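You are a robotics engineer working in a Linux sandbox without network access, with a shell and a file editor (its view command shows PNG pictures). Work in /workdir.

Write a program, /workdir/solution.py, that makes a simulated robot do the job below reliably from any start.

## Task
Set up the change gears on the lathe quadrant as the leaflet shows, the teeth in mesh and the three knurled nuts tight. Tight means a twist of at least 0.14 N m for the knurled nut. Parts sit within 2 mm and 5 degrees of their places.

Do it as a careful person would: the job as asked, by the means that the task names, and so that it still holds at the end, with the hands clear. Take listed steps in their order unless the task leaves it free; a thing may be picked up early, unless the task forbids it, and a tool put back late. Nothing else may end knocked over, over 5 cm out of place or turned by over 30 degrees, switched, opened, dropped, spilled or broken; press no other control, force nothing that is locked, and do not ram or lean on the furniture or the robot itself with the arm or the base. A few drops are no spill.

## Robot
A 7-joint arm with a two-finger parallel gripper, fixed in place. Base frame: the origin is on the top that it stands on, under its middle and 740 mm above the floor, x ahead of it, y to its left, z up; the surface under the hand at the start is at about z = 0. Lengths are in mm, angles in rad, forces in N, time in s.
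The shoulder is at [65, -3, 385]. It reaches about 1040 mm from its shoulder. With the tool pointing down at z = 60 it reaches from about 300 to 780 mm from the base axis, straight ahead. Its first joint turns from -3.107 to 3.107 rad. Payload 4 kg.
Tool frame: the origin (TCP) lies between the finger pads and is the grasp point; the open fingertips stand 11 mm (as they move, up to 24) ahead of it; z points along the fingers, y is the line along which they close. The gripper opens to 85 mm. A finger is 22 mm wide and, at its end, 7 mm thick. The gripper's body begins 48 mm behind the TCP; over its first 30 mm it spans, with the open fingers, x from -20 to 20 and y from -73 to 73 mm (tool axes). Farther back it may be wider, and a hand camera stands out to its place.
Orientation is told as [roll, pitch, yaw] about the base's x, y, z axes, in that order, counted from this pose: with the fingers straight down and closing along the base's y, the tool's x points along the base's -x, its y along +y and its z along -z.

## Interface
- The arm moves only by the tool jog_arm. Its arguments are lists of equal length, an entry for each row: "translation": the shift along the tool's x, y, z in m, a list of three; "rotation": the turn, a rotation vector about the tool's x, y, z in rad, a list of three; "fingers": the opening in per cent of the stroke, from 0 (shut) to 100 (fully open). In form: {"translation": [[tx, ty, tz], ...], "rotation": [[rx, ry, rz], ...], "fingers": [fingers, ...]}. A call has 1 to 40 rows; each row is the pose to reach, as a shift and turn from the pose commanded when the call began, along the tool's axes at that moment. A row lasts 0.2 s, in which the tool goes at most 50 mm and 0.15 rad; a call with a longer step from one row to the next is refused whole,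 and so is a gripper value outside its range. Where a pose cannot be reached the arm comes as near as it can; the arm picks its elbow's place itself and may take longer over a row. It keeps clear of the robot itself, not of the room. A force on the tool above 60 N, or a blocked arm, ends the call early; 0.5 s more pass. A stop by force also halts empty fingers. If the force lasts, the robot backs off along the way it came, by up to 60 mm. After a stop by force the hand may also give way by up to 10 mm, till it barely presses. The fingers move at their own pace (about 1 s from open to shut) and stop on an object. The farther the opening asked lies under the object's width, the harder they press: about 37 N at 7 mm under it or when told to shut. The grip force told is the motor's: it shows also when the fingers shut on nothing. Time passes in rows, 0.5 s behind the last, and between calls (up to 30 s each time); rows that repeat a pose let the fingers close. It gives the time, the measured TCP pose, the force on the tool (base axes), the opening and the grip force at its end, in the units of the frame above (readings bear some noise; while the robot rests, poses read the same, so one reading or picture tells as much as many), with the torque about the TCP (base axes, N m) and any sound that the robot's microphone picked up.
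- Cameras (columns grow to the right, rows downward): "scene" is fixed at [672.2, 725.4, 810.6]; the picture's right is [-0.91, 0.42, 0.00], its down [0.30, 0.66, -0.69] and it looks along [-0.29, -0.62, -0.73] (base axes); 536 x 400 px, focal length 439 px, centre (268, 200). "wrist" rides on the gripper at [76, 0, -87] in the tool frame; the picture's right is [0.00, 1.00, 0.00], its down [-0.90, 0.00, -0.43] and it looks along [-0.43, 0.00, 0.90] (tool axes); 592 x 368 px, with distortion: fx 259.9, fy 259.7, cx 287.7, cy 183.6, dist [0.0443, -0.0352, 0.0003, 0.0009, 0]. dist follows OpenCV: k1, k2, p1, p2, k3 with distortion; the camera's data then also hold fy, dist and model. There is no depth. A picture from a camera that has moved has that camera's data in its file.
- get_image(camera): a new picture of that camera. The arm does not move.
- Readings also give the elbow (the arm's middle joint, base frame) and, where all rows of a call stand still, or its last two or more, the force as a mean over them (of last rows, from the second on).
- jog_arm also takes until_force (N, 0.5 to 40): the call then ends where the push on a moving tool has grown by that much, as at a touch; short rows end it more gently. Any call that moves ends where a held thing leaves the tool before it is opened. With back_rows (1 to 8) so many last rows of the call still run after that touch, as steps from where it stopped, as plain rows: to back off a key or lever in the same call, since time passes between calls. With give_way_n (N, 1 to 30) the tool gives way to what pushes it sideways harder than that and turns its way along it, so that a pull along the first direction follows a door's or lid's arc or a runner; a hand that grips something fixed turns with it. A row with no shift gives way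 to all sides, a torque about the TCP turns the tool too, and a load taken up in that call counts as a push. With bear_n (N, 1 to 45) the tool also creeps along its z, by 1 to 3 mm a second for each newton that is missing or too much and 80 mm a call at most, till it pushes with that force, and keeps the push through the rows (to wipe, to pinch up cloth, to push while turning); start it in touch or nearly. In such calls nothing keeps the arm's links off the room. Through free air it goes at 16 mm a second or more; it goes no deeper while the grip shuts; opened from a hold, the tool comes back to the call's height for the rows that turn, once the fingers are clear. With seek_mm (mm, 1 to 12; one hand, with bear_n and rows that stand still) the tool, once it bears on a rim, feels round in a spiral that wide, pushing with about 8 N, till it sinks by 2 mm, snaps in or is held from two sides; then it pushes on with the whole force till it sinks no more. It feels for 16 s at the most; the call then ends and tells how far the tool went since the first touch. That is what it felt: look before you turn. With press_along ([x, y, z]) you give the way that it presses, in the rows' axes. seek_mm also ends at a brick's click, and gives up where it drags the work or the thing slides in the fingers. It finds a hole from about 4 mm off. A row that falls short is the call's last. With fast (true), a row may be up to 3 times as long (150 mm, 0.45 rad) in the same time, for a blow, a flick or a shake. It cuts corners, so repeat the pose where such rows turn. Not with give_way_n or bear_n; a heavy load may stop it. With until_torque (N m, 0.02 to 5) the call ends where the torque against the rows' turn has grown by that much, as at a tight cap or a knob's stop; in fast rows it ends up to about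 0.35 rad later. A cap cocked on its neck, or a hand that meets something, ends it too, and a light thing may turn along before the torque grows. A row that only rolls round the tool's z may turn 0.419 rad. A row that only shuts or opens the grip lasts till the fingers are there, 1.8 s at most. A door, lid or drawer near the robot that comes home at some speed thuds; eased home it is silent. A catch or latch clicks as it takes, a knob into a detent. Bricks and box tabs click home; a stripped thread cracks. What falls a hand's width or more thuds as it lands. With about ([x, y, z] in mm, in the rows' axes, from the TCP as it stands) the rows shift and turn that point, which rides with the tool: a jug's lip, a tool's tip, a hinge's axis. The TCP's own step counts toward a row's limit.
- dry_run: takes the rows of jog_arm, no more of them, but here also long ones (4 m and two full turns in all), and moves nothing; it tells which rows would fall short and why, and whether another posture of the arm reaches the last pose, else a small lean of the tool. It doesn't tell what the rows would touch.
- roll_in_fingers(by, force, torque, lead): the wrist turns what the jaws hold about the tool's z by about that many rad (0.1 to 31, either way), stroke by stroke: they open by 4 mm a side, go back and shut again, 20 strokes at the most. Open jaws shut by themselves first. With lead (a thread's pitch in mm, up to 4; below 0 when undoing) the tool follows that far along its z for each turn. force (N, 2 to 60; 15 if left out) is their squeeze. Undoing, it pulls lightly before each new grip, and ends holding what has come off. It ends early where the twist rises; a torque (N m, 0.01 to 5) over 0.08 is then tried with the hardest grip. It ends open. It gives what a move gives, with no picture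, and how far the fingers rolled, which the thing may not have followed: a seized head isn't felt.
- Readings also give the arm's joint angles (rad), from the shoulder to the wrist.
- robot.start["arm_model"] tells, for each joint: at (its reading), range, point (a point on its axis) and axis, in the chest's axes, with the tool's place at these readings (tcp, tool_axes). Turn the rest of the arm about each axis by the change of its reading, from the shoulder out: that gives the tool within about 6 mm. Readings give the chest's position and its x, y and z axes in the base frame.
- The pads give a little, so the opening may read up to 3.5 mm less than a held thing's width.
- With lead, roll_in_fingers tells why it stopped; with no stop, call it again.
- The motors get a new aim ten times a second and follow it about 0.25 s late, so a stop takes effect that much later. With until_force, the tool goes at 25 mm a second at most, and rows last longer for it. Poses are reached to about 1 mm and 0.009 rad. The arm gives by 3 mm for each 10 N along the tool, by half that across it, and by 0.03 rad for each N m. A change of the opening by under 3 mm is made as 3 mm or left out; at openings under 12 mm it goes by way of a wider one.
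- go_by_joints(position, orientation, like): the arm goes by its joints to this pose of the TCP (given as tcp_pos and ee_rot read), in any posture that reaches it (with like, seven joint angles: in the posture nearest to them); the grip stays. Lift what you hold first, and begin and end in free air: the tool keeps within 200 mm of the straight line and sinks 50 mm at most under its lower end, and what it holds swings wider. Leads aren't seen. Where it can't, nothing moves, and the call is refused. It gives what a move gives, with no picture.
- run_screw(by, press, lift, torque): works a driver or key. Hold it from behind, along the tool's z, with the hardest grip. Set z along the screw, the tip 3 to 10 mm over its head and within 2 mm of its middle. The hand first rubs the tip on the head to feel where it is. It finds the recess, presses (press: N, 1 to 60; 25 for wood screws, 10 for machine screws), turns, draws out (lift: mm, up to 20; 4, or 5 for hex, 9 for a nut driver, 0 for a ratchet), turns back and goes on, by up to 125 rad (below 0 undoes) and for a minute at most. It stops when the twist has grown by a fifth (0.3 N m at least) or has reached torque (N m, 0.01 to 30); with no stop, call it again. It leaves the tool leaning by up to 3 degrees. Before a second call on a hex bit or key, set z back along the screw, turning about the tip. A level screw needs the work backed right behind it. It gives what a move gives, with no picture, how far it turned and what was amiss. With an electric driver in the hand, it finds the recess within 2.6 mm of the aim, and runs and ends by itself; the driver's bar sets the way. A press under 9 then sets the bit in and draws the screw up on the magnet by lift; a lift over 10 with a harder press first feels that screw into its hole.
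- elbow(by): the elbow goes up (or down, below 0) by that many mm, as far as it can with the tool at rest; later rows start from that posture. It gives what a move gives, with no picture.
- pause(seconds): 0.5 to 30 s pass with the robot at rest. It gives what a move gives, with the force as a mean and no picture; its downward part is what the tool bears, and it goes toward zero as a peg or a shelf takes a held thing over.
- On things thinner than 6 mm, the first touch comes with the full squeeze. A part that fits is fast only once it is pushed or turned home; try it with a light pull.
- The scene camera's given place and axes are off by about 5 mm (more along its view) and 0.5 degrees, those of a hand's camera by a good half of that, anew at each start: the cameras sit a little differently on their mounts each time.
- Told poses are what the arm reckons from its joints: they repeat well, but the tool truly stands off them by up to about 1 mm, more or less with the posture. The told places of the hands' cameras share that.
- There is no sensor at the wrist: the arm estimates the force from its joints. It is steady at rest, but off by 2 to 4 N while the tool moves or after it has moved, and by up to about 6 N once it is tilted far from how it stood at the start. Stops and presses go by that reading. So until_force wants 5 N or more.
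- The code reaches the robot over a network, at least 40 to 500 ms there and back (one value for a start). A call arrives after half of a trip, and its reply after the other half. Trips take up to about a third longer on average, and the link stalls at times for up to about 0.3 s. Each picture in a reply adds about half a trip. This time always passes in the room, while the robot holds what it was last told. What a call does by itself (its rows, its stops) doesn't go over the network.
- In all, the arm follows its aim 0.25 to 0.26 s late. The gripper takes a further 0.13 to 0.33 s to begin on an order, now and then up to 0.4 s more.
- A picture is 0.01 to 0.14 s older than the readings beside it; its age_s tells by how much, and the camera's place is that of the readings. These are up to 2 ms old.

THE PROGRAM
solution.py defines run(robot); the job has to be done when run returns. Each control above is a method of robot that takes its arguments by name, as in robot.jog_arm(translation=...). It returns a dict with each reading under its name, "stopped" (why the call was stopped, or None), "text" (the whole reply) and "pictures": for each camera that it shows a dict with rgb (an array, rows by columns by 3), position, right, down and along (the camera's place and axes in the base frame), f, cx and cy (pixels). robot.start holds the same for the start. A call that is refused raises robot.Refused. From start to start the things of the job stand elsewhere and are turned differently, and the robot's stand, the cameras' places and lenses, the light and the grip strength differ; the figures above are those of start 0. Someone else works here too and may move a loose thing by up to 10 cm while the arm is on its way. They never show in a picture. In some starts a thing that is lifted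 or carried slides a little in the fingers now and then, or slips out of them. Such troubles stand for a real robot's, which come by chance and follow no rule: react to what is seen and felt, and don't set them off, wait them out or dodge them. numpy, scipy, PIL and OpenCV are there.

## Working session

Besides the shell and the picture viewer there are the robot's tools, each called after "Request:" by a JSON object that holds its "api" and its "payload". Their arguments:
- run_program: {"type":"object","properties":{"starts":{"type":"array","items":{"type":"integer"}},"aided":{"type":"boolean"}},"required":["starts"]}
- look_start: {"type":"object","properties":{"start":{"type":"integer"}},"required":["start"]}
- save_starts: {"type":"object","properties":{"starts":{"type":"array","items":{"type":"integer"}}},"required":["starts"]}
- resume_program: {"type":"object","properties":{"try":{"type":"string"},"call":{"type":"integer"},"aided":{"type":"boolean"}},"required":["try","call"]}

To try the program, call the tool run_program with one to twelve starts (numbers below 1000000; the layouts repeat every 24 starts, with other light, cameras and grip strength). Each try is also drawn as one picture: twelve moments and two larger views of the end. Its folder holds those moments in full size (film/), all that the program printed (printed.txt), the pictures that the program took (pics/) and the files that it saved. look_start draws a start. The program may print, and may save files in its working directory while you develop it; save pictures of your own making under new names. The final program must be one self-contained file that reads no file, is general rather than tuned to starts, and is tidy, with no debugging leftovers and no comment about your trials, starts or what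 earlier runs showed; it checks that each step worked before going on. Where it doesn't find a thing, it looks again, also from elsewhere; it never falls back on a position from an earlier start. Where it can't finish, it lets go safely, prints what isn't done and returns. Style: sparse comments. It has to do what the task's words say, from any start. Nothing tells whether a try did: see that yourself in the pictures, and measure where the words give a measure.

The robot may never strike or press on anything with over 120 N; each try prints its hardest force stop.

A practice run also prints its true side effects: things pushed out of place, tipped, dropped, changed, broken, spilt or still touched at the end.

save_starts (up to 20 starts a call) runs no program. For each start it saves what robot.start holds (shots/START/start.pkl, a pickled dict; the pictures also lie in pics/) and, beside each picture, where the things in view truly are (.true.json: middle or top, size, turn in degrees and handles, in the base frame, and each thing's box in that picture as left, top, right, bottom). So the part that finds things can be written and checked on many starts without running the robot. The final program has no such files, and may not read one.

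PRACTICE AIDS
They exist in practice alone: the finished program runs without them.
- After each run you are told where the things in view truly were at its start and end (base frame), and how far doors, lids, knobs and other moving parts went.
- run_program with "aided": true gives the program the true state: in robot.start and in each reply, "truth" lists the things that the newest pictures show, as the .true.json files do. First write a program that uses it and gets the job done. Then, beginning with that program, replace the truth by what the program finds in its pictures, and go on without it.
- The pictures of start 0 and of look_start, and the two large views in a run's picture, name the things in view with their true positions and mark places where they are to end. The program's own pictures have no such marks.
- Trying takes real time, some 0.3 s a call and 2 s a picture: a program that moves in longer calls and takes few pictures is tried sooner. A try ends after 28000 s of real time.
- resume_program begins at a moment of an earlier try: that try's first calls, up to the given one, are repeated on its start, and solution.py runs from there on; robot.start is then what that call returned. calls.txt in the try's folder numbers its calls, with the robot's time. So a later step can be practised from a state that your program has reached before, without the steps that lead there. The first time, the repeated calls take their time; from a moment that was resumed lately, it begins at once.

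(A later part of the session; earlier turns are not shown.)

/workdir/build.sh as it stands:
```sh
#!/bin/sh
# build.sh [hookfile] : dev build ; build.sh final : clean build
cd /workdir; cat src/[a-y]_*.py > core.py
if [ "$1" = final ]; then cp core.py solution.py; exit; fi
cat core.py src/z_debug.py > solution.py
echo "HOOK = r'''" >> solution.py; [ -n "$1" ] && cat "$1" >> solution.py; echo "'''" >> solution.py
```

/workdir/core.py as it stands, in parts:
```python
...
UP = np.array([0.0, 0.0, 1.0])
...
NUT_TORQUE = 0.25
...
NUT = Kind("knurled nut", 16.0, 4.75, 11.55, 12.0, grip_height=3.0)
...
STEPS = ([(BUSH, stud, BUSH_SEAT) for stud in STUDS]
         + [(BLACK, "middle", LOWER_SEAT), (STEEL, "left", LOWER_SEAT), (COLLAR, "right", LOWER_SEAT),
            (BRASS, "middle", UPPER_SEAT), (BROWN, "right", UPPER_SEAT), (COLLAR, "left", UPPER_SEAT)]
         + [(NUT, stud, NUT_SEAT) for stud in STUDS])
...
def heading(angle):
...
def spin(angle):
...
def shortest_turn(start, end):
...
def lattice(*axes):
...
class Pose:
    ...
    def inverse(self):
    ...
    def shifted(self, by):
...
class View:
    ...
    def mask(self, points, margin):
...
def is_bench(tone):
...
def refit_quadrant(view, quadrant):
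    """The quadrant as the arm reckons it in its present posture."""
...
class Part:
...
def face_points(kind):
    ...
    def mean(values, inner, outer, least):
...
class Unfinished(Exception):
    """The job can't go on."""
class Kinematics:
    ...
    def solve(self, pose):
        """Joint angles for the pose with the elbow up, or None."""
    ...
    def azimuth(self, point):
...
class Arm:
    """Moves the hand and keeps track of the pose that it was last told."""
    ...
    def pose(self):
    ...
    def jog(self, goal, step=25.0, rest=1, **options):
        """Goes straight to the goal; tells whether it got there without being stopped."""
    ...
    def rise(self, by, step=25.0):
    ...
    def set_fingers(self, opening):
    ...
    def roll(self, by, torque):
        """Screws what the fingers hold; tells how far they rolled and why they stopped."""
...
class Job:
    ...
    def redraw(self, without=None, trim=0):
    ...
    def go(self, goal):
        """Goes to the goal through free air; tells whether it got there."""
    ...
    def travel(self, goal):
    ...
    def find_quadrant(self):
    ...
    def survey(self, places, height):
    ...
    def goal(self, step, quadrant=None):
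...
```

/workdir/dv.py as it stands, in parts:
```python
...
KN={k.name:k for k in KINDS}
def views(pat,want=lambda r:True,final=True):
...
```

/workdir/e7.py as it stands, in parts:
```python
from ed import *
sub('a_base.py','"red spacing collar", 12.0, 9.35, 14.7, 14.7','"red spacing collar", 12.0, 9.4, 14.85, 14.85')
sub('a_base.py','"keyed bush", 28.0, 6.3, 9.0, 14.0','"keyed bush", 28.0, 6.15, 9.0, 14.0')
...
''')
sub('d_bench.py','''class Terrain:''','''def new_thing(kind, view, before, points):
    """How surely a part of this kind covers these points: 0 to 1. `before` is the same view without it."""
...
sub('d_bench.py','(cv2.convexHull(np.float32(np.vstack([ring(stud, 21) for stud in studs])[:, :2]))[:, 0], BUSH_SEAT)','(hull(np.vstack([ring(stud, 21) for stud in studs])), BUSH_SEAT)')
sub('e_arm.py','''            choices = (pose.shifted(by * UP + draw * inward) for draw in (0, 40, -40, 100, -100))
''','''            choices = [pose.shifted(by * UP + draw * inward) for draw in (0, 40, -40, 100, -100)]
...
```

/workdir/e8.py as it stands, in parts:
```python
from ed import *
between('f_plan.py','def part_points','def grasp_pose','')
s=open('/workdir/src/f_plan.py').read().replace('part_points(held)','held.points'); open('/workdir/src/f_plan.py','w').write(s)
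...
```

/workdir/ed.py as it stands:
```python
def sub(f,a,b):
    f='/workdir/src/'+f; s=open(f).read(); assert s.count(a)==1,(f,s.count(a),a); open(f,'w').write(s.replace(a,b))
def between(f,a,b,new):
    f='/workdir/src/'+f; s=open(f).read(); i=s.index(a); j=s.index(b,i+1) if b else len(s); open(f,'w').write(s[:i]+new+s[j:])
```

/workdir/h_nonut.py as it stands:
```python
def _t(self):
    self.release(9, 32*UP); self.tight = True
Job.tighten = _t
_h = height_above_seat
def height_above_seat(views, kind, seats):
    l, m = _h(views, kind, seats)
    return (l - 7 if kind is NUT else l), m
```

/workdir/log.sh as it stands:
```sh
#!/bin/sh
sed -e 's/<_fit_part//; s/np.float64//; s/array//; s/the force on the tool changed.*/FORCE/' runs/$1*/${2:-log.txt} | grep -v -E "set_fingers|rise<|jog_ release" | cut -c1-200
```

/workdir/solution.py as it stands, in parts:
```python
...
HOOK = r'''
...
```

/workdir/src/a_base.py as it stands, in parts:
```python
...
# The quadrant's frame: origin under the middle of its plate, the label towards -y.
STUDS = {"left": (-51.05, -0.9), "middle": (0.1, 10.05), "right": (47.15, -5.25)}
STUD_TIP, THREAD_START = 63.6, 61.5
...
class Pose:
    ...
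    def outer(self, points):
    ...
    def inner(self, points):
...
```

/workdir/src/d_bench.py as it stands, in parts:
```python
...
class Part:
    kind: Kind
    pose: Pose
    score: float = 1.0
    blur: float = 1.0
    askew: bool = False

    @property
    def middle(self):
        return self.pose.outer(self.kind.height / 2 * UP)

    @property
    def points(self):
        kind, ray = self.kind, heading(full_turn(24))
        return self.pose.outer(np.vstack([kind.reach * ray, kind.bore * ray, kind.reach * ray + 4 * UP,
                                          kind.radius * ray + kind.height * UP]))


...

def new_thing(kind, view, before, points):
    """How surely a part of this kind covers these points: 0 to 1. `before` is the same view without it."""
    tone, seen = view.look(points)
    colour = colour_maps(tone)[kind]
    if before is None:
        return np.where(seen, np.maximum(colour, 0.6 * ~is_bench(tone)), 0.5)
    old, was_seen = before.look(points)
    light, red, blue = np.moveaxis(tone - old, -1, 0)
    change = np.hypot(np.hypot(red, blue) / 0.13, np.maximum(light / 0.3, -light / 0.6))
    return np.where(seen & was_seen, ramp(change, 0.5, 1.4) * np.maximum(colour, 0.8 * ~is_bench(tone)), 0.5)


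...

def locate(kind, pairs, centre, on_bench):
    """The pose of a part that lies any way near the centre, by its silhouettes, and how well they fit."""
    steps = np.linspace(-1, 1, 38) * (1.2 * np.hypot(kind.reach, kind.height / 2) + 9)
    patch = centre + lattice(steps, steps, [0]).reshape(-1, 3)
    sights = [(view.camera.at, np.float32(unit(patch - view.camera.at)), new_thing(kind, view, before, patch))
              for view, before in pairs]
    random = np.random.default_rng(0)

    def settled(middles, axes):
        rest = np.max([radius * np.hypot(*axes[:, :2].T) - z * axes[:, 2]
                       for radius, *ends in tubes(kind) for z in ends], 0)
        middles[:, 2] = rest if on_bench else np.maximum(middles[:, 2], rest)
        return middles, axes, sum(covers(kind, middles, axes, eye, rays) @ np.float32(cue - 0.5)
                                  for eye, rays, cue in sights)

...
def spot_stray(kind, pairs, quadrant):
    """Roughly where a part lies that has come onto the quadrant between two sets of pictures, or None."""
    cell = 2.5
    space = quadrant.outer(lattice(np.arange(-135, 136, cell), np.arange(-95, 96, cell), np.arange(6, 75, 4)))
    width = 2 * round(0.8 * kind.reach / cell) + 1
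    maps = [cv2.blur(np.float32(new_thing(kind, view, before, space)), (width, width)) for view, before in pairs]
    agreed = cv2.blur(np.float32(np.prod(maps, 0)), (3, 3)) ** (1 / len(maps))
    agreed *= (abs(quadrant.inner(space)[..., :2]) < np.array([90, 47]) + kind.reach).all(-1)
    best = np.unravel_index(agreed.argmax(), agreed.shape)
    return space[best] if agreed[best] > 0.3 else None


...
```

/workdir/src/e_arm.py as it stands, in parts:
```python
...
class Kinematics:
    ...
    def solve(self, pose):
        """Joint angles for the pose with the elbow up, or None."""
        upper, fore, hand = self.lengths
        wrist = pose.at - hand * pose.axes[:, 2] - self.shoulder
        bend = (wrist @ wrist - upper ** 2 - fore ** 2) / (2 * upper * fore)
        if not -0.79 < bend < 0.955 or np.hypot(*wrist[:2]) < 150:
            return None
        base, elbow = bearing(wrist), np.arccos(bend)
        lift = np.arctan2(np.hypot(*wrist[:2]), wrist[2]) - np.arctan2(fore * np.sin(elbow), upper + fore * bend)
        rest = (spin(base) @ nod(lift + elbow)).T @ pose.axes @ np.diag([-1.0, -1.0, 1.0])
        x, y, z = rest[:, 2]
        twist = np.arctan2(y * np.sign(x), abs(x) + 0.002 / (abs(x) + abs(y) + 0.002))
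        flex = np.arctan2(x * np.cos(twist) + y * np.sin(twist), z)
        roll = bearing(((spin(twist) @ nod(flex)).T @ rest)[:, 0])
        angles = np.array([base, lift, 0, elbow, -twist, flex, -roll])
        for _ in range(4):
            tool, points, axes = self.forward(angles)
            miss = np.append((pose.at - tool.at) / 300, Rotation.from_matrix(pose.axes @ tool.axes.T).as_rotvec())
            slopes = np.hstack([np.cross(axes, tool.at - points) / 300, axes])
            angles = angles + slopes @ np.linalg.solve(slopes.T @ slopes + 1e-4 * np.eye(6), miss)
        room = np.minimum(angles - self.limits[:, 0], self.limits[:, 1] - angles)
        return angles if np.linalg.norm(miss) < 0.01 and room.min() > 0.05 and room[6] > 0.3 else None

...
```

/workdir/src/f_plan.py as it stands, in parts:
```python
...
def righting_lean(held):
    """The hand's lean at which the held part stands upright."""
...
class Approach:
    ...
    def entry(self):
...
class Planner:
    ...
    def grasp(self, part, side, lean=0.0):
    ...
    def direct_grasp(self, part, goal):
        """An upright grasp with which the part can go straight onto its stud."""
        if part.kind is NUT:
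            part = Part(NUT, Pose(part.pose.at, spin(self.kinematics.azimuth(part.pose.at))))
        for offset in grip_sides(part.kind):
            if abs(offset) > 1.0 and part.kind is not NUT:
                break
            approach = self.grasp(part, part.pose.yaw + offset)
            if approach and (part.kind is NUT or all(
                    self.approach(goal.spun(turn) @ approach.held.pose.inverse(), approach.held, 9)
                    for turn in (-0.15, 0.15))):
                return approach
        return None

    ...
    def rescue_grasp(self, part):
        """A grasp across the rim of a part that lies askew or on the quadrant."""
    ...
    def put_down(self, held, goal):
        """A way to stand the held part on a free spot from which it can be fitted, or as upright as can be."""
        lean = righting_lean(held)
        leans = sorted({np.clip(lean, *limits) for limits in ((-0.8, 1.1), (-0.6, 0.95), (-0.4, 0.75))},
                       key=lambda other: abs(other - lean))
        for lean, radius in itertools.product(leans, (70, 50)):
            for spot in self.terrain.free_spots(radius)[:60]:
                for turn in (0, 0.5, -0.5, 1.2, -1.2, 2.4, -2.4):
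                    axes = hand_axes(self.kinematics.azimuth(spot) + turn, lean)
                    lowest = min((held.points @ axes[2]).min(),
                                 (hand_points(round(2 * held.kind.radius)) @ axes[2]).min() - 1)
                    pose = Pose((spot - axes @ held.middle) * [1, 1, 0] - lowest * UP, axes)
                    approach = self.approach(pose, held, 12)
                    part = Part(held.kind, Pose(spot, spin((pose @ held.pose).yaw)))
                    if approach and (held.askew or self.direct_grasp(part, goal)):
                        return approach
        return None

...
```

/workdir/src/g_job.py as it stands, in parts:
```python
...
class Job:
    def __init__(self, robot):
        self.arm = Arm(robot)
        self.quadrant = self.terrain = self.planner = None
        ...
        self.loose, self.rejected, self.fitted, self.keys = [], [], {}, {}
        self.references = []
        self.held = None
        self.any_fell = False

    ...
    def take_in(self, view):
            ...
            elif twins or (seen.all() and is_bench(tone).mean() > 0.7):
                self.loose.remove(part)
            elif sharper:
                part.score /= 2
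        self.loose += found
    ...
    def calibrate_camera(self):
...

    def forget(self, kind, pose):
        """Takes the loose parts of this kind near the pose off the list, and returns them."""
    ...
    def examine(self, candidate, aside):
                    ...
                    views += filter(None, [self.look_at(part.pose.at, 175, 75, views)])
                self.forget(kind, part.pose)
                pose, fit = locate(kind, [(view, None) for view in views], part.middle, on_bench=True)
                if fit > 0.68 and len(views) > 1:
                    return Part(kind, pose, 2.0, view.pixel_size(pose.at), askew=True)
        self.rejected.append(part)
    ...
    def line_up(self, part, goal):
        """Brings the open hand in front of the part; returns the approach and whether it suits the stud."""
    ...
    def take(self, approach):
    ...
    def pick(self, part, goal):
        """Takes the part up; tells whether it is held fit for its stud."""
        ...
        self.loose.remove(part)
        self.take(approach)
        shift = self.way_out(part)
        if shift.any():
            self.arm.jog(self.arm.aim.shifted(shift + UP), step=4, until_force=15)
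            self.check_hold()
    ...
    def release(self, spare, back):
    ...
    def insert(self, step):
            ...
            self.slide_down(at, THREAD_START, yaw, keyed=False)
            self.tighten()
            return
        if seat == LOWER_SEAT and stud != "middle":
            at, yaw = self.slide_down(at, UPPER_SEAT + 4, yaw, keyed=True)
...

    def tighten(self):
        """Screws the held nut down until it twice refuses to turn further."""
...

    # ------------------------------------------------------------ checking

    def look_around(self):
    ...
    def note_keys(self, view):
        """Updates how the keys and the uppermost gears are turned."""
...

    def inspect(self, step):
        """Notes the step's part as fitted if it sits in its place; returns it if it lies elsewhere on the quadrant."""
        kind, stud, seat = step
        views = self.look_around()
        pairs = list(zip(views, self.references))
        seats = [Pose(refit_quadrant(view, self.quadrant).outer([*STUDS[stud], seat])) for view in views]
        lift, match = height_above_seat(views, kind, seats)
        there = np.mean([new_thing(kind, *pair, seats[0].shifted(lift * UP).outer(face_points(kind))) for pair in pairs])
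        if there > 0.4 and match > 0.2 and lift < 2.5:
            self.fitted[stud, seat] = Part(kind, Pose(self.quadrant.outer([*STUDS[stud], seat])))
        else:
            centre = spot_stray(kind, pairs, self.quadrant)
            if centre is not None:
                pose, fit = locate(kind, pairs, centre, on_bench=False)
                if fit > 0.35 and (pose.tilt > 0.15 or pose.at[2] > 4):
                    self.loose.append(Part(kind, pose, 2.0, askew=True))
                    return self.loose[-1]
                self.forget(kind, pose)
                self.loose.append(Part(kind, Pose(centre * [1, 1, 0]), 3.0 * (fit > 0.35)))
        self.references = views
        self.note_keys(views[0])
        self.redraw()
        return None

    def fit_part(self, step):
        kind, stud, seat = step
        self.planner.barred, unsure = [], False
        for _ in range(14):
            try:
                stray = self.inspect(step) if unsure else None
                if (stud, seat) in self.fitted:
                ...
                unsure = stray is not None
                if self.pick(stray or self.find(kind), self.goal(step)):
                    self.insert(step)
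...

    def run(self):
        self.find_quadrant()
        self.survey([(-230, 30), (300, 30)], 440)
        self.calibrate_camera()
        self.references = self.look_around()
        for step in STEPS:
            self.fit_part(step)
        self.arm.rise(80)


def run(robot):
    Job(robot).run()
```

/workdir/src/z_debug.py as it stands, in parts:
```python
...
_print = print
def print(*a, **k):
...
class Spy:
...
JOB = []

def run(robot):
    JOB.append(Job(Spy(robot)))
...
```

```bash
cd /workdir && python3 - <<'E'
from ed import *
sub('f_plan.py','''        if part.kind is NUT:
            part = Part(NUT, Pose(part.pose.at, spin(self.kinematics.azimuth(part.pose.at))))
        for offset''','''        best = self.kinematics.azimuth(part.pose.at) if part.kind is NUT else part.pose.yaw
        for offset''')
sub('f_plan.py','self.grasp(part, part.pose.yaw + offset)','self.grasp(part, best + offset)')
E
cat > h_tmp.py <<'E'
def _r(self):
    a=self.arm; rb=a.robot.robot
    self.find_quadrant(); self.survey([(-230, 30), (300, 30)], 440)
    Job.check_hold=lambda s:None
    _sw=Arm.swing
    def sw(s,goal,angles):
        q0=np.array(s.reading['joint angles']); ok=_sw(s,goal,angles)
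        if not ok:
            w=s.aim.inverse()@goal
            r=rb.dry_run(translation=[list(w.at/1000)],rotation=[list(Rotation.from_matrix(w.axes).as_rotvec())],fingers=[28])
            print('  fail',s.pose.at,goal.at,q0,angles,r['text'][:300].replace('\n',' | '))
        return ok
    Arm.swing=sw
    a.set_fingers(24)
    for k,yaw in enumerate((13,60,120)):
        part=Part(NUT,Pose(np.array([440,359,12.])-8*heading(np.radians(yaw)),shortest_turn(UP,heading(np.radians(yaw)))),askew=True)
        self.held=None; self.redraw()
        ap=self.planner.rescue_grasp(part)
        print('grasp',ap.pose.axes[:,2],'needed',righting_lean(ap.held))
        self.travel(ap.entry); self.held=ap.held
        self.planner.barred=[]
        for _ in range(3):
            pd=self.planner.put_down(self.held,self.quadrant)
            print('put',pd.entry.at,pd.entry.axes[:,2],a.kinematics.solve(pd.entry))
            if self.go(pd.entry): print('ok'); break
            self.planner.barred.append(pd.entry)
Job.run=_r
E
sh build.sh h_tmp.py
```

```text
(no output)
```

Request:
{"api": "run_program", "payload": {"starts": [2], "aided": true}}

```text
start 2: the program ran to its end; ended at 84 s after 25 calls; force stops 0; side effects: none; picture: runs/014_start2/film.png
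truly, at the start (base frame, mm): keyed bush middle [649.0, 410.0, 14.0], turned 40.0 degrees; keyed bush middle [361.0, 130.0, 14.0], turned -46.0 degrees; keyed bush middle [435.0, 324.0, 14.0], turned 155.0 degrees; bright steel gear middle [231.0, 317.0, 6.0], turned -159.0 degrees; black iron gear middle [567.0, 112.0, 6.0], turned -47.0 degrees; yellow brass gear middle [219.0, 230.0, 6.0], turned 20.0 degrees; brown fiber gear middle [420.0, 36.0, 6.0], turned 159.0 degrees; red spacing collar middle [562.0, 265.0, 6.0], turned -110.0 degrees; red spacing collar middle [561.0, 402.0, 6.0], turned -45.0 degrees; knurled nut middle [619.0, 299.0, 8.0], turned -79.0 degrees; knurled nut middle [475.0, 410.0, 8.0], turned -13.0 degrees; knurled nut middle [688.0, 231.0, 8.0], turned -37.0 degrees
truly, at the end (base frame, mm): keyed bush middle [649.0, 410.0, 14.0], turned 40.0 degrees; keyed bush middle [361.0, 130.0, 14.0], turned -46.0 degrees; keyed bush middle [435.0, 324.0, 14.0], turned 155.0 degrees; bright steel gear middle [231.0, 317.0, 6.0], turned -159.0 degrees; black iron gear middle [567.0, 112.0, 6.0], turned -47.0 degrees; yellow brass gear middle [219.0, 230.0, 6.0], turned 20.0 degrees; brown fiber gear middle [420.0, 36.0, 6.0], turned 159.0 degrees; red spacing collar middle [562.0, 265.0, 6.0], turned -110.0 degrees; red spacing collar middle [561.0, 402.0, 6.0], turned -45.0 degrees; knurled nut middle [619.0, 299.0, 8.0], turned -79.0 degrees; knurled nut middle [475.0, 410.0, 8.0], turned -13.0 degrees; knurled nut middle [688.0, 231.0, 8.0], turned -37.0 degrees
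#8 grasp [-0.49 -0.11 -0.87] needed 1.047197791583325
#9 put [514.07  15.33  66.22] [ 0.74  0.45 -0.5 ] [-0.51  1.3   0.    2.33  0.89 -1.33  0.43]
#12 ok
#12 grasp [-0.13 -0.22 -0.97] needed 1.3090315498313752
#15 put [513.68  15.09  71.77] [ 0.76  0.47 -0.45] [-0.54  1.33  0.    2.33  0.94 -1.38  0.46]
#18 ok
#18 grasp [ 0.13 -0.22 -0.97] needed 1.3090315498352176
#21 put [513.68  15.09  71.77] [ 0.76  0.47 -0.45] [-0.54  1.33  0.    2.33  0.94 -1.38  0.46]
#25 ok
```

```bash
cd /workdir && sh log.sh 014 | tail -40 | cut -c1-200; grep fail runs/014*/log.txt | cut -c100-
```

```text
  #2 8s go_b find_quadrant<_r [399.6 233.4 328.7] f[-0.3 -0.2  0.7] g85.3
  #4 17s go_b go<look_at<survey [211.3 241.8 328.8] f[-0.9 -0.5  1.5] g85.3
  #6 23s go_b go<look_at<survey [705.3 260.5 328.4] f[-1.6  0.1 -0.8] g85.3
grasp [-0.49 -0.11 -0.87] needed 1.047197791583325
  #9 29s go_b sw<go<travel [448.7 361.1  69.6] f[ 1.6  0.7 -0.4] g23.9
put [514.07  15.33  66.22] [ 0.74  0.45 -0.5 ] [-0.51  1.3   0.    2.33  0.89 -1.33  0.43]
  #10 34s go_b sw<go<_r [704.7  -8.8 171.2] f[-0.1  2.  -1.8] g23.9
  #11 38s go_b sw<go<_r [513.6  15.4 346.7] f[0.4 0.6 1.5] g23.9
  #12 42s go_b sw<go<_r [514.2  15.4  66.2] f[0.3 1.1 2.4] g23.9
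ok
grasp [-0.13 -0.22 -0.97] needed 1.3090315498313752
  #13 45s go_b sw<go<travel [514.7  16.  346.7] f[1.3 0.1 0.5] g23.9
  #14 49s go_b sw<go<travel [673.7  69.8 191.5] f[-0.7  2.1  0.4] g23.9
  #15 53s go_b sw<go<travel [442.3 363.2  71.3] f[-0.3 -1.3 -0.9] g23.9
put [513.68  15.09  71.77] [ 0.76  0.47 -0.45] [-0.54  1.33  0.    2.33  0.94 -1.38  0.46]
  #16 57s go_b sw<go<_r [673.5  70.  185.7] f[-1.4  2.8  0. ] g23.9
  #17 60s go_b sw<go<_r [513.3  14.7 351.6] f[ 0.9 -1.2 -0.4] g23.9
  #18 64s go_b sw<go<_r [514.2  15.1  71.5] f[0.9 1.4 1.7] g23.9
ok
grasp [ 0.13 -0.22 -0.97] needed 1.3090315498352176
  #19 67s go_b sw<go<travel [514.   15.  351.7] f[-1.   0.9  0.4] g23.9
  #20 71s go_b sw<go<travel [634.8 125.7 187.6] f[0.4 0.6 1.7] g23.9
  #21 74s go_b sw<go<travel [437.8 362.5  71.8] f[-0.4  3.  -2.1] g23.9
put [513.68  15.09  71.77] [ 0.76  0.47 -0.45] [-0.54  1.33  0.    2.33  0.94 -1.38  0.46]
  #22 75s go_b sw<go<_r [438.1 362.4 122. ] f[ 0.9  1.3 -2.9] g23.9
  #23 79s go_b sw<go<_r [598.7 147.2  73.9] f[-0.3  2.4 -0.9] g23.9
  #24 82s go_b sw<go<_r [553.2  15.9 202.1] f[ 0.2  1.7 -0.3] g23.9
  #25 84s go_b sw<go<_r [513.5  14.9  71.2] f[1.7 2.2 0.8] g23.9
ok
```

```bash
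cd /workdir && python3 - <<'E'
from ed import *
sub('e_arm.py','np.hypot(*wrist[:2]) < 150','np.hypot(*wrist[:2]) < 215')
sub('a_base.py','''STUDS = {"left"''','''PLATE = np.array([90.0, 47.0])
STUDS = {"left"''')
sub('d_bench.py','''    askew: bool = False
''','''    askew: bool = False
    screwed: bool = False
''')
sub('d_bench.py','''def new_thing(kind, view, before, points):''','''def new_thing(kind, view, before, points, unseen=0.5):''')
sub('d_bench.py','''0.6 * ~is_bench(tone)), 0.5)''','''0.6 * ~is_bench(tone)), unseen)''')
sub('d_bench.py','''0.8 * ~is_bench(tone)), 0.5)''','''0.8 * ~is_bench(tone)), unseen)''')
sub('d_bench.py','''def locate(kind, pairs, centre, on_bench):''','''def over_plate(quadrant, points, margin=0.0):
    return (abs(quadrant.inner(points)[..., :2]) < PLATE + margin).all(-1)


def locate(kind, pairs, centre, quadrant):''')
sub('d_bench.py','''rest if on_bench else np.maximum(middles[:, 2], rest)''','''np.maximum(middles[:, 2] * over_plate(quadrant, middles), rest)''')
sub('d_bench.py','''    maps = [cv2.blur(np.float32(new_thing(kind, view, before, space)), (width, width)) for view, before in pairs]
    agreed = cv2.blur(np.float32(np.prod(maps, 0)), (3, 3)) ** (1 / len(maps))
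    agreed *= (abs(quadrant.inner(space)[..., :2]) < np.array([90, 47]) + kind.reach).all(-1)
''','''    maps = [cv2.blur(np.float32(new_thing(kind, *pair, space, unseen=0.25)), (width, width)) for pair in pairs]
    agreed = cv2.blur(np.float32(np.prod(maps, 0)), (3, 3)) ** (1 / len(maps))
    agreed *= over_plate(quadrant, space, kind.reach + 20 * (space[..., 2] < 2 * kind.reach))
''')
sub('d_bench.py','< PLATE + margin).all(-1)','< PLATE + np.asarray(margin)[..., None]).all(-1)')
sub('g_job.py','part.middle, on_bench=True)','part.middle, self.quadrant)')
E
cat > t16.py <<'E'
from dv import *
V=list(views('013',lambda r:'look_around' in r['stack']))
G=[V[i:i+3] for i in range(0,len(V),3)]
import re
log=open(glob.glob('runs/013*/log.txt')[0]).read()
ref=G[0]
for g in G[1:]:
    n=g[-1].r['n']; kind=KN[g[0].r['step'][0]]; q=g[0].q
    pairs=list(zip(g,ref))
    c=spot_stray(kind,pairs,q); out=''
    if c is not None:
        p,fit=locate(kind,pairs,c,q); m=p.outer(kind.height/2*UP)
        t=min([t for v in g for t in v.truth if t['name']==kind.name],key=lambda t:np.linalg.norm(t['centre']-m),default=None)
        out=f"{q.inner(c)} -> {q.inner(m)} tilt {np.degrees(p.tilt):.0f} fit {fit:.2f}"+(f" d {m-t['centre']} {t.get('tilt')}" if t else '')
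    print(n,kind.name,out)
    if n not in (88,94,100,106,112,87,93,99,105,367,373,379,385,549,550,551,548,547): ref=g
E
sh build.sh h_drop.py; python3 t16.py
```

```text
41 keyed bush [-52.5  80.   18. ] -> [-54.58  83.09  11.69] tilt 102 fit 0.95 d [ 0.97 -0.08 -0.31] 102
66 keyed bush [-55.   0.  10.] -> [-53.83  -0.47  18.56] tilt 158 fit 0.69 d [ -2.22   0.35 -21.44] 0
88 keyed bush [120. -20.   6.] -> [126.77 -25.07  11.68] tilt 102 fit 0.98 d [ 1.4   0.87 -0.32] 102
94 keyed bush [117.5 -20.   10. ] -> [127.   -25.2   11.74] tilt 101 fit 0.95 d [ 1.63  0.74 -0.26] 102
100 keyed bush [120. -20.   6.] -> [121.41 -17.64  17.91] tilt 20 fit 0.90 d [-3.96  8.3   5.91] 102
106 keyed bush [120. -20.   6.] -> [122.17 -16.63  18.58] tilt 25 fit 0.89 d [-3.21  9.31  6.58] 102
112 keyed bush [117.5 -20.   10. ] -> [126.74 -25.04  11.81] tilt 101 fit 0.96 d [ 1.37  0.9  -0.19] 102
129 keyed bush [122.5 -25.   10. ] -> [133.37 -29.55  11.97] tilt 100 fit 0.97 d [-0.    0.39 -0.03] 102
174 keyed bush [-0.  12.5 14. ] -> [-0.46 11.39 15.77] tilt 171 fit 0.65 d [  0.14   1.25 -24.23] 0
215 keyed bush 
237 keyed bush 
283 keyed bush [47.5 -5.  22. ] -> [47.77 -4.89 19.51] tilt 177 fit 0.74 d [  1.38  -0.   -20.49] 0
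306 black iron gear 
344 black iron gear [-0. 10. 26.] -> [-0.37 10.55 35.03] tilt 14 fit 0.80 d [ 0.23  0.41 -0.97] 180
367 bright steel gear [12.5 92.5 18. ] -> [13.52 98.17  9.36] tilt 8 fit 0.89 d [0.07 0.04 3.36] 180
373 bright steel gear [12.5 92.5 18. ] -> [13.99 98.24  9.46] tilt 8 fit 0.89 d [0.54 0.11 3.46] 180
379 bright steel gear [12.5 92.5 18. ] -> [13.55 97.88 10.28] tilt 10 fit 0.89 d [ 0.1  -0.25  4.28] 180
385 bright steel gear [12.5 92.5 18. ] -> [13.25 97.66  9.95] tilt 9 fit 0.89 d [-0.2  -0.48  3.95] 180
403 bright steel gear [-0.  92.5 26. ] -> [ 0.37 99.89  9.01] tilt 7 fit 0.89 d [0.92 0.75 3.01] 180
431 bright steel gear [-50.   0.  30.] -> [-49.97  -0.27  36.01] tilt 5 fit 0.72 d [2.64 0.55 0.01] 180
454 red spacing collar 
481 red spacing collar [47.5 -5.  30. ] -> [46.75 -4.51 37.67] tilt 12 fit 0.67 d [0.36 0.37 1.67] 180
503 yellow brass gear 
527 yellow brass gear [-0. 10. 46.] -> [-0.07 10.72 48.89] tilt 7 fit 0.85 d [0.53 0.57 0.89] 0
548 brown fiber gear [85. 95. 18.] -> [ 90.34 100.15   9.1 ] tilt 6 fit 0.90
566 brown fiber gear [105.  85.   6.] -> [107.86  77.69   7.27] tilt 3 fit 0.93 d [ 1.42 -0.38  1.27] 180
606 brown fiber gear [47.5 -5.  42. ] -> [46.94 -4.25 46.63] tilt 9 fit 0.84 d [ 0.56  0.64 -1.37] 180
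629 red spacing collar 
654 red spacing collar [-55.   0.  22.] -> [-51.27  -0.52  49.02] tilt 1 fit 0.69 d [0.34 0.3  1.02] 0
676 knurled nut 
694 knurled nut 
712 knurled nut 
734 knurled nut [-52.5  -0.   62. ] -> [-51.69  -0.41  69.85] tilt 5 fit 0.63 d [-0.08  0.42 -0.15] 0
756 knurled nut 
```

```bash
cd /workdir && python3 - <<'E'
from ed import *
sub('g_job.py','''        self.references = []
''','''        self.references, self.tight = [], set()
''')
sub('g_job.py','''                self.forget(kind, part.pose)
                pose, fit''','''                self.forget(kind, part.pose)
                for each in views:
                    each.mask(self.quadrant.outer(lattice([-1, 1], [-1, 1], [0, 1]) * [*PLATE, 8]), 3)
                pose, fit''')
sub('g_job.py','''        self.take(approach)
        shift''','''        self.take(approach)
        if part.screwed:
            self.unscrew()
        shift''')
sub('g_job.py','''            self.tighten()
            return
''','''            self.tighten(stud)
            return
''')
between('g_job.py','    def tighten(self):','    # ------------------------------------------------------------ checking','''    def tighten(self, stud):
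        """Screws the held nut down until it twice refuses to turn further."""
        self.held, rolled, stops = None, 0.0, 0
        while stops < 2 and rolled < 55:
            turn, why = self.arm.roll(15.7, NUT_TORQUE)
            rolled += max(turn, 1)
            stops = (stops * (turn < 0.3) + 1) * ("twist" in why)
        if stops == 2:
            self.tight.add(stud)
        self.arm.rise(32, step=15)

    def unscrew(self):
        """Undoes the held nut until it comes away in the fingers."""
        for _ in range(5):
            self.arm.roll(-15.7, 2 * NUT_TORQUE)
            if self.arm.gap < 2 * NUT.reach + 2:
                self.arm.opening = 0.0
                return
        self.held = None
        self.arm.rise(32, step=15)
        raise Unfinished("a knurled nut is stuck on its stud")

''')
between('g_job.py','    def inspect(self, step):','    def fit_part','''    def inspect(self, step):
        """Notes the step's part as fitted if it sits in its place; returns it if it is elsewhere on the quadrant."""
        kind, stud, seat = step
        views = self.look_around()
        pairs = list(zip(views, self.references))
        seats = [Pose(refit_quadrant(view, self.quadrant).outer([*STUDS[stud], seat])) for view in views]
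        lift, match = height_above_seat(views, kind, seats)
        face = seats[0].shifted(lift * UP).outer(face_points(kind))
        on_stud = match > 0.2 and np.mean([new_thing(kind, *pair, face) for pair in pairs]) > 0.4
        place = Pose(self.quadrant.outer([*STUDS[stud], seat]))
        if on_stud and lift < 2.5 and (kind is not NUT or stud in self.tight):
            self.fitted[stud, seat] = Part(kind, place)
        elif on_stud and kind is NUT:
            self.tight.discard(stud)
            self.loose.append(Part(NUT, place.shifted(max(lift, 0) * UP), askew=True, screwed=True))
            return self.loose[-1]
        elif (centre := spot_stray(kind, pairs, self.quadrant)) is not None:
            part = Part(kind, *locate(kind, pairs, centre, self.quadrant), askew=True)
            if part.score > 0.35 and over_plate(self.quadrant, part.middle, 5):
                self.loose.append(part)
                return part
            if part.score > 0.35:
                self.forget(kind, part.pose)
                self.loose.append(Part(kind, Pose(part.middle * [1, 1, 0]), 3.0))
        self.references = views
        self.note_keys(views[0])
        self.redraw()
        return None

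''')
sub('g_job.py','for _ in range(14):','for _ in range(20):')
between('g_job.py','    def run(self):',None,'''    def run(self):
        self.find_quadrant()
        self.survey([(-230, 30), (300, 30)], 440)
        self.calibrate_camera()
        self.references = self.look_around()
        for step in STEPS:
            self.fit_part(step)

    def withdraw(self):
        """Sets down what the hand still holds and lifts the hand clear."""
        if self.held is not None:
            self.arm.jog(self.arm.aim.shifted(-self.arm.pose.at[2] * UP), step=12, until_force=7)
            self.release(14, 40 * UP)
        self.arm.rise(np.clip(200 - self.arm.pose.at[2], 0, 120))


def run(robot):
    job = Job(robot)
    try:
        job.run()
    except (Setback, Unfinished, robot.Refused) as trouble:
        missing = [f"{kind.name} ({stud} stud)" for kind, stud, seat in STEPS if (stud, seat) not in job.fitted]
        print(f"Stopped: {trouble}. Not fitted: {', '.join(missing)}.")
    job.withdraw()
''')
between('f_plan.py','        lean = righting_lean(held)\n','        for lean, radius in','''        needed = righting_lean(held)
        leans = sorted({np.clip(needed, *limits) for limits in ((-0.8, 1.1), (-0.6, 0.95), (-0.4, 0.75))},
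                       key=lambda lean: max(abs(lean - needed), 0.3) + abs(lean) / 10)
''')
s=open('src/z_debug.py').read()
s=s[:s.index('def run(robot):')]+'''_run, _Job = run, Job


def Job_(robot):
    JOB.append(_Job(robot))
    return JOB[0]


def run(robot):
    global Job
    exec(HOOK, globals())
    Job = Job_
    _run(Spy(robot))


'''
open('src/z_debug.py','w').write(s)
for f in ('h_nonut.py','h_drop.py'):
    s=open(f).read().replace('def _t(self):','def _t(self, stud):').replace('self.tight = True','self.tight.add(stud)')
    open(f,'w').write(s)
E
grep -n "over_plate" src/*.py; python3 -c "
import sys; print(sys.version)"; grep -n -A12 "def staging_grasp" src/f_plan.py | head -3
```

```text
src/d_bench.py:128:def over_plate(quadrant, points, margin=0.0):
src/d_bench.py:143:        middles[:, 2] = np.maximum(middles[:, 2] * over_plate(quadrant, middles), rest)
src/d_bench.py:171:    agreed *= over_plate(quadrant, space, kind.reach + 20 * (space[..., 2] < 2 * kind.reach))
src/g_job.py:415:            if part.score > 0.35 and over_plate(self.quadrant, part.middle, 5):
3.13.15 (main, Aug  5 2026, 12:25:43) [GCC 15.3.0]
102:    def staging_grasp(self, part, goal):
103-        """Any grasp with which the part can be moved to a better place."""
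104-        azimuth = self.kinematics.azimuth(part.pose.at)
```

```bash
cd /workdir && cat > h_nuts.py <<'E'
_tg = Job.tighten
_seen = set()
def _t(self, stud):
    if stud in _seen or stud == 'right': return _tg(self, stud)
    _seen.add(stud)
    if stud == 'left': return self.release(9, 32*UP)
    self.held = None
    self.arm.roll(9, NUT_TORQUE); self.arm.rise(32, step=15)
Job.tighten = _t
E
sh build.sh h_nuts.py; python3 -c "import ast;ast.parse(open('solution.py').read())"
```

```text
(no output)
```

Request:
{"api": "run_program", "payload": {"starts": [1], "aided": true}}

```text
start 1: the program ran to its end; ended at 734 s after 315 calls; force stops 0; side effects: none; picture: runs/015_start1/film.png
truly, at the start (base frame, mm): keyed bush middle [326.0, 656.0, 14.0], turned 48.0 degrees; keyed bush middle [368.0, 777.0, 14.0], turned 112.0 degrees; keyed bush middle [358.0, 478.0, 14.0], turned 46.0 degrees; bright steel gear middle [123.0, 300.0, 6.0], turned 64.0 degrees; black iron gear middle [53.0, 444.0, 6.0], turned 22.0 degrees; yellow brass gear middle [324.0, 423.0, 6.0], turned -80.0 degrees; brown fiber gear middle [230.0, 642.0, 6.0], turned 42.0 degrees; red spacing collar middle [383.0, 633.0, 6.0], turned -77.0 degrees; red spacing collar middle [506.0, 602.0, 6.0], turned 66.0 degrees; knurled nut middle [146.0, 549.0, 8.0], turned 178.0 degrees; knurled nut middle [474.0, 724.0, 8.0], turned 91.0 degrees; knurled nut middle [447.0, 804.0, 8.0], turned -71.0 degrees; brass thumb nut middle [-92.0, 346.0, 11.0], turned -45.0 degrees; hex drive shaft middle [-67.0, 251.0, 53.0], turned 45.0 degrees; brass thumb nut middle [-159.0, 279.0, 11.0], turned -45.0 degrees; pump dowel middle [-33.0, 285.0, 29.0], turned -45.0 degrees
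truly, at the end (base frame, mm): keyed bush middle [316.0, 577.0, 40.0], turned 41.0 degrees; keyed bush middle [272.0, 555.0, 40.0], turned 45.0 degrees; bright steel gear middle [243.0, 511.0, 36.0], turned 50.0 degrees; black iron gear middle [272.0, 555.0, 36.0], turned 43.0 degrees; yellow brass gear middle [272.0, 555.0, 48.0], turned 45.0 degrees; brown fiber gear middle [316.0, 578.0, 48.0], turned 41.0 degrees; red spacing collar middle [243.0, 511.0, 48.0], turned 48.0 degrees; knurled nut middle [243.0, 511.0, 70.0], turned 167.0 degrees; knurled nut middle [474.0, 724.0, 8.0], turned 91.0 degrees; knurled nut middle [447.0, 804.0, 8.0], turned -71.0 degrees; change gear leaflet middle [105.0, 790.0, 133.0], turned 45.0 degrees; pump dowel middle [-33.0, 285.0, 29.0], turned -45.0 degrees; carbon vane middle [1.0, 251.0, 18.0], turned 45.0 degrees; brass thumb nut middle [-92.0, 346.0, 11.0], turned -45.0 degrees; hex drive shaft middle [-67.0, 251.0, 53.0], turned 45.0 degrees; carbon vane middle [-33.0, 217.0, 18.0], turned 45.0 degrees
#314 Stopped: a knurled nut is stuck on its stud. Not fitted: knurled nut (left stud), knurled nut (middle stud), knurled nut (right stud).
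```

```bash
cd /workdir; sh log.sh 015 | sed -n "/STEP ('knurled nut', 'left'/,\$p" | grep -v "look_around\|^   on " | cut -c1-210 | head -150
```

```text
STEP ('knurled nut', 'left', 55.0) 606
  #282 600s go_b go<look_at<examine [137.4 516.6 114.2] f[ 1.6 -0.6 -2.3] g84.8
  #283 601s go_b go<look_at<examine [137.6 516.3  64. ] f[0.4 0.6 0.9] g84.8
   measure knurled nut [145.64 549.03   0.  ] -0.1 0.75 1.0 (([-0.36,  0.03]), (-178.1))
  #285 605s go_b go<travel<line_up [145.5 549.5  69.3] f[-1.6 -0.7 -0.6] g84.8
   measure knurled nut [145.53 549.     0.  ] 0.0 0.68 1.0 (([-0.47, -0.  ]), (-178.0))
  #287 607s jog_ take<pick [145.6 549.3  69.1] f[-1.6 -0.8 -0.8] g38.8
  #288 610s jog_ take<pick [145.6 548.9  26.9] f[-1.2 -1.8  0.7] g38.8
  #290 614s jog_ pick [145.4 548.7  68.8] f[-0.6 -1.2  0.6] g23.6
  #291 616s go_b go<travel<insert [242.8 511.9 157.4] f[-0.8 -1.1 -0.3] g23.6
  #292 618s go_b go<travel<insert [243.1 511.5 107.6] f[-1.3 -0.2  0.8] g23.6
   fit_in_hand [-0.17 -0.1  -0.04] [-0.   -0.04  0.01] 0.1s
  #294 619s jog_ bring<insert [243.7 510.9  98.4] f[-1.1  0.1  0.7] g23.6
  #295 621s jog_ bring<slide_down<insert [243.7 511.4  89.2] f[-1.  -1.7  4.9] g23.6
   height_above_seat [7.   0.63] 0.0s
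  #305 647s go_b go<travel<line_up [243.9 511.6 127.7] f[-1.2 -0.8  0.2] g84.8
  #306 649s jog_ take<pick [243.9 511.5 127.6] f[-1.2 -0.6  0.2] g40.0
  #307 652s jog_ take<pick [244.1 511.3  85.5] f[-0.8 -1.5  0.5] g40.0
  #309 666s roll unscrew<pick [243.8 510.8  85.6] f[-0.4 -1.2  0.2] g36.4 fingers rolled: -0.192 strokes: 2 stopped: the twist at the wrist rose to the torque asked for
  #310 682s roll unscrew<pick [243.8 510.7  85.1] f[-0.8 -0.4  0.6] g35.2 fingers rolled: -0.908 strokes: 2 stopped: the twist at the wrist rose to the torque asked for
  #311 698s roll unscrew<pick [243.7 511.2  85.5] f[-0.5  0.7  1.2] g35.2 fingers rolled: -0.908 strokes: 2 stopped: the twist at the wrist rose to the torque asked for
  #312 715s roll unscrew<pick [243.9 510.6  86. ] f[-0.4 -1.6 -0.1] g35.2 fingers rolled: -0.908 strokes: 2 stopped: the twist at the wrist rose to the torque asked for
  #313 731s roll unscrew<pick [244.  510.1  85.8] f[-0.7 -0.8 -0.1] g35.2 fingers rolled: -0.908 strokes: 2 stopped: the twist at the wrist rose to the torque asked for
Stopped: a knurled nut is stuck on its stud. Not fitted: knurled nut (left stud), knurled nut (middle stud), knurled nut (right stud).
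```

```bash
cd /workdir && python3 - <<'E'
from ed import *
sub('d_bench.py','''    screwed: bool = False
''','')
sub('g_job.py','''        if part.screwed:
            self.unscrew()
''','')
between('g_job.py','    def unscrew(self):','    # ------------------------------------------------------------ checking','''    def retighten(self, nut, step):
        approach, _ = self.line_up(nut, self.goal(step))
        self.loose.remove(nut)
        self.take(approach)
        self.tighten(step[1])

''')
sub('g_job.py','place.shifted(max(lift, 0) * UP), askew=True, screwed=True))','place.shifted(max(lift, 0) * UP)))')
sub('g_job.py','''                if self.pick(stray or''','''                if unsure and not stray.askew:
                    self.retighten(stray, step)
                elif self.pick(stray or''')
E
grep -n -A24 "def fit_part" src/g_job.py; sh build.sh h_nuts.py
```

```text
419:    def fit_part(self, step):
420-        kind, stud, seat = step
421-        self.planner.barred, unsure = [], False
422-        for _ in range(20):
423-            try:
424-                stray = self.inspect(step) if unsure else None
425-                if (stud, seat) in self.fitted:
426-                    return
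427-                unsure = stray is not None
428-                if unsure and not stray.askew:
429-                    self.retighten(stray, step)
430-                elif self.pick(stray or self.find(kind), self.goal(step)):
431-                    self.insert(step)
432-                    unsure = True
433-                else:
434-                    self.put_down(self.goal(step))
435-            except Setback as setback:
436-                print(f"{setback}; trying again")
437-                unsure = self.recover(step, setback) or unsure
438-        raise Unfinished(f"the {kind.name} wouldn't go on")
439-
440-    def recover(self, step, setback):
441-        """Empties the hand after a setback; tells whether the part may have fallen."""
442-        if self.held is not None:
443-            try:
```

```bash
cd /workdir && python3 - <<'E'
from ed import *
sub('g_job.py','''            self.loose.append(Part(NUT, place.shifted(max(lift, 0) * UP)))
            return self.loose[-1]
''','''            return Part(NUT, place.shifted(max(lift, 0) * UP))
''')
sub('g_job.py','''                self.loose.append(part)
                return part
            if part.score > 0.35:''','''                return part
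            if part.score > 0.35:''')
sub('g_job.py','''        approach, _ = self.line_up(nut, self.goal(step))
        self.loose.remove(nut)
        self.take(approach)
''','''        self.take(self.line_up(nut, self.goal(step))[0])
''')
sub('g_job.py','''        self.loose.remove(part)
        self.take(approach)''','''        self.strike_off(part)
        self.take(approach)''')
sub('g_job.py','''        self.loose.remove(part)
        self.rejected.append(part)
        raise''','''        self.strike_off(part)
        self.rejected.append(part)
        raise''')
sub('g_job.py','''    def forget(self, kind, pose):''','''    def strike_off(self, part):
        self.loose = [other for other in self.loose if other is not part]

    def forget(self, kind, pose):''')
E
sh build.sh h_nuts.py; python3 -c "import core"
```

```text
(no output)
```

Request:
{"api": "run_program", "payload": {"starts": [7], "aided": true}}

```text
start 7: the program ran to its end; ended at 1780 s after 424 calls; force stops 0; side effects: none; picture: runs/016_start7/film.png
truly, at the start (base frame, mm): keyed bush middle [717.0, 55.0, 14.0], turned -8.0 degrees; keyed bush middle [842.0, 337.0, 14.0], turned 78.0 degrees; keyed bush middle [715.0, 134.0, 14.0], turned 119.0 degrees; bright steel gear middle [349.0, 246.0, 6.0], turned 74.0 degrees; black iron gear middle [466.0, 347.0, 6.0], turned -44.0 degrees; yellow brass gear middle [271.0, 238.0, 6.0], turned 178.0 degrees; brown fiber gear middle [550.0, 160.0, 6.0], turned -54.0 degrees; red spacing collar middle [772.0, 88.0, 6.0], turned 146.0 degrees; red spacing collar middle [746.0, 203.0, 6.0], turned -130.0 degrees; knurled nut middle [671.0, 371.0, 8.0], turned 138.0 degrees; knurled nut middle [691.0, 231.0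, 8.0], turned -47.0 degrees; knurled nut middle [826.0, 382.0, 8.0], turned -8.0 degrees; brass thumb nut middle [130.0, 360.0, 11.0], turned -90.0 degrees; change gear leaflet middle [460.0, 548.0, 133.0], turned 8.0 degrees; pump dowel middle [128.0, 275.0, 29.0], turned -90.0 degrees; hex drive shaft middle [80.0, 275.0, 53.0], turned 0.0 degrees
truly, at the end (base frame, mm): bright steel gear middle [484.0, 239.0, 36.0], turned 4.0 degrees; black iron gear middle [535.0, 250.0, 36.0], turned 0.0 degrees; yellow brass gear middle [535.0, 250.0, 48.0], turned 0.0 degrees; brown fiber gear middle [582.0, 235.0, 48.0], turned -5.0 degrees; red spacing collar middle [483.0, 239.0, 48.0], turned 3.0 degrees; knurled nut middle [535.0, 250.0, 63.0], turned 135.0 degrees; knurled nut middle [484.0, 239.0, 63.0], turned -43.0 degrees; knurled nut middle [582.0, 235.0, 63.0], turned 17.0 degrees; change gear leaflet middle [460.0, 548.0, 133.0], turned 8.0 degrees; vane holder middle [80.0, 235.0, 7.0], turned 0.0 degrees
#28 the keyed bush isn't in the fingers; trying again
#114 the keyed bush isn't in the fingers; trying again
```

```bash
cd /workdir; sh log.sh 016 | sed -n "/STEP ('knurled nut', 'left'/,\$p" | grep -E "STEP|roll|height_above|retighten|on |again|Stopped" | cut -c1-210 | head -70
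```

```text
STEP ('knurled nut', 'left', 55.0) 749
   height_above_seat [7.   0.65] 0.0s
   on middle yellow brass gear dz 0.0 yaw err 0.1 key-part -0.5
   on right brown fiber gear dz 0.0 yaw err 0.2 key-part 0.0
   on left red spacing collar dz 0.0 yaw err -1.0 key-part 0.0
  #323 825s jog_ take<retighten [484.3 239.5 130.9] f[ 0.  -0.5  1.5] g39.6
  #324 828s jog_ take<retighten [483.1 239.   88.8] f[-1.2 -3.   3.6] g39.6
  #326 892s roll tighten<_t<retighten [483.6 239.2  85.2] f[-1.4 -0.4  2.6] g35.3 fingers rolled: 15.708 strokes: 6
  #327 963s roll tighten<_t<retighten [483.3 239.3  81.7] f[-0.2 -0.5  1.8] g35.3 fingers rolled: 15.708 strokes: 6
  #328 1004s roll tighten<_t<retighten [483.8 239.6  80.7] f[-0.8 -0.7  4.5] g35.3 fingers rolled: 6.493 strokes: 4 stopped: the twist at the wrist rose to the torque asked for
  #329 1018s roll tighten<_t<retighten [485.3 239.6  80.6] f[-0.5 -1.2  3.4] g35.3 fingers rolled: 0.628 strokes: 2 stopped: the twist at the wrist rose to the torque asked for
  #330 1043s roll tighten<_t<retighten [485.9 240.7  80.5] f[-0.4 -2.4  2.1] g35.3 fingers rolled: 0.908 strokes: 2 stopped: the twist at the wrist rose to the torque asked for
  #331 1063s roll tighten<_t<retighten [483.7 239.4  80.1] f[-1.8 -2.5  3.8] g35.3 fingers rolled: 2.164 strokes: 3 stopped: the twist at the wrist rose to the torque asked for
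  #332 1074s roll tighten<_t<retighten [483.9 239.2  79.9] f[-1.1  1.6  2.6] g35.3 fingers rolled: 0.017 strokes: 2 stopped: the twist at the wrist rose to the torque asked for
   height_above_seat [0.   0.67] 0.0s
   on middle yellow brass gear dz 0.0 yaw err 0.1 key-part -0.5
   on right brown fiber gear dz 0.0 yaw err 0.2 key-part 0.0
   on left knurled nut dz 0.0 yaw err 43.0 key-part 2.0
STEP ('knurled nut', 'middle', 55.0) 1097
  #353 1159s roll _t<insert [535.5 250.5  87.6] f[ 0.3 -1.8  1.1] g35.3 fingers rolled: 9.006 strokes: 4
   height_above_seat [5.   0.69] 0.0s
   on middle yellow brass gear dz 0.0 yaw err 0.1 key-part -0.5
   on right brown fiber gear dz 0.0 yaw err 0.2 key-part 0.0
  #364 1191s jog_ take<retighten [535.1 250.  129.4] f[-0.9  0.9  3.5] g39.6
  #365 1194s jog_ take<retighten [534.5 249.8  87. ] f[ 0.  -0.8  3.1] g39.6
  #367 1259s roll tighten<_t<retighten [534.7 249.8  84.7] f[ 2.3 -0.7  2.9] g36.4 fingers rolled: 15.708 strokes: 6
  #368 1336s roll tighten<_t<retighten [535.1 249.9  83.3] f[ 0.4 -1.1  3.3] g35.3 fingers rolled: 13.09 strokes: 7 stopped: the twist at the wrist rose to the torque asked for
  #369 1348s roll tighten<_t<retighten [534.9 250.1  83.2] f[-1.2 -0.3  4.6] g35.6 fingers rolled: 0.017 strokes: 2 stopped: the twist at the wrist rose to the torque asked for
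   height_above_seat [-1.   0.7] 0.0s
   on right brown fiber gear dz 0.0 yaw err 0.2 key-part 0.0
   on middle knurled nut dz 0.0 yaw err -135.0 key-part -0.4
STEP ('knurled nut', 'right', 55.0) 1393
  #406 1495s roll tighten<_t<insert [581.4 234.4  87.2] f[-0.9 -1.3  2.9] g36.4 fingers rolled: 15.708 strokes: 6
  #407 1567s roll tighten<_t<insert [581.9 235.   85.1] f[-2.7 -1.2  3. ] g35.3 fingers rolled: 15.708 strokes: 6
  #408 1609s roll tighten<_t<insert [582.2 235.3  84.2] f[ 0.5 -1.7  3. ] g35.3 fingers rolled: 6.161 strokes: 4 stopped: the twist at the wrist rose to the torque asked for
  #409 1623s roll tighten<_t<insert [582.5 235.1  84.1] f[ 0.4 -2.4  2.3] g35.3 fingers rolled: 0.489 strokes: 2 stopped: the twist at the wrist rose to the torque asked for
  #410 1646s roll tighten<_t<insert [582.7 234.6  84.4] f[ 0.2 -1.2  3.3] g35.3 fingers rolled: 0.524 strokes: 2 stopped: the twist at the wrist rose to the torque asked for
  #411 1666s roll tighten<_t<insert [582.2 234.1  84.7] f[-0.5 -1.   3. ] g35.3 fingers rolled: 2.129 strokes: 3 stopped: the twist at the wrist rose to the torque asked for
  #412 1680s roll tighten<_t<insert [582.  234.7  84.7] f[ 0.5 -2.2  2.6] g35.3 fingers rolled: 0.524 strokes: 2 stopped: the twist at the wrist rose to the torque asked for
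  #413 1729s roll tighten<_t<insert [582.  234.9  84.9] f[ 0.8 -1.4  2.7] g35.6 fingers rolled: 4.084 strokes: 6 stopped: the twist at the wrist rose to the torque asked for
  #414 1745s roll tighten<_t<insert [582.3 234.8  85.4] f[ 0.2 -1.7  1.4] g35.3 fingers rolled: 0.908 strokes: 2 stopped: the twist at the wrist rose to the torque asked for
  #415 1757s roll tighten<_t<insert [581.9 235.   85.3] f[-1.3 -1.8  3.2] g35.6 fingers rolled: 0.017 strokes: 2 stopped: the twist at the wrist rose to the torque asked for
   height_above_seat [-1.    0.67] 0.0s
   on right knurled nut dz 0.0 yaw err -17.0 key-part -4.8
```

```bash
cd /workdir && cat > h_tmp.py <<'E'
def _run(robot):
    rb=robot.robot
    def show(tag,r):
        t=[x for x in rb.get_image(camera='wrist').get('truth',[]) if x['name']=='knurled nut' and abs(x['centre'][0]-582)<9]
        _print(tag, r.get('fingers rolled'), r.get('strokes'), (r['stopped'] or '')[:60], r['tcp_pos'], r['wrist_torque'], [ (x['yaw'],x['foot_top_z']) for x in t], [l for l in r['text'].split('\n') if 'sound' in l or 'hear' in l])
    show('start',rb.pause(seconds=0.5))
    for tq in (0.09,0.09,0.14,0.14,0.2,0.2,0.25,0.25,0.25,0.35,0.35,0.5,0.5,0.7,1.0,1.5):
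        show(tq, rb.roll_in_fingers(by=9.0,force=15,torque=tq,lead=1.25))
E
sh build.sh h_tmp.py
```

```text
(no output)
```

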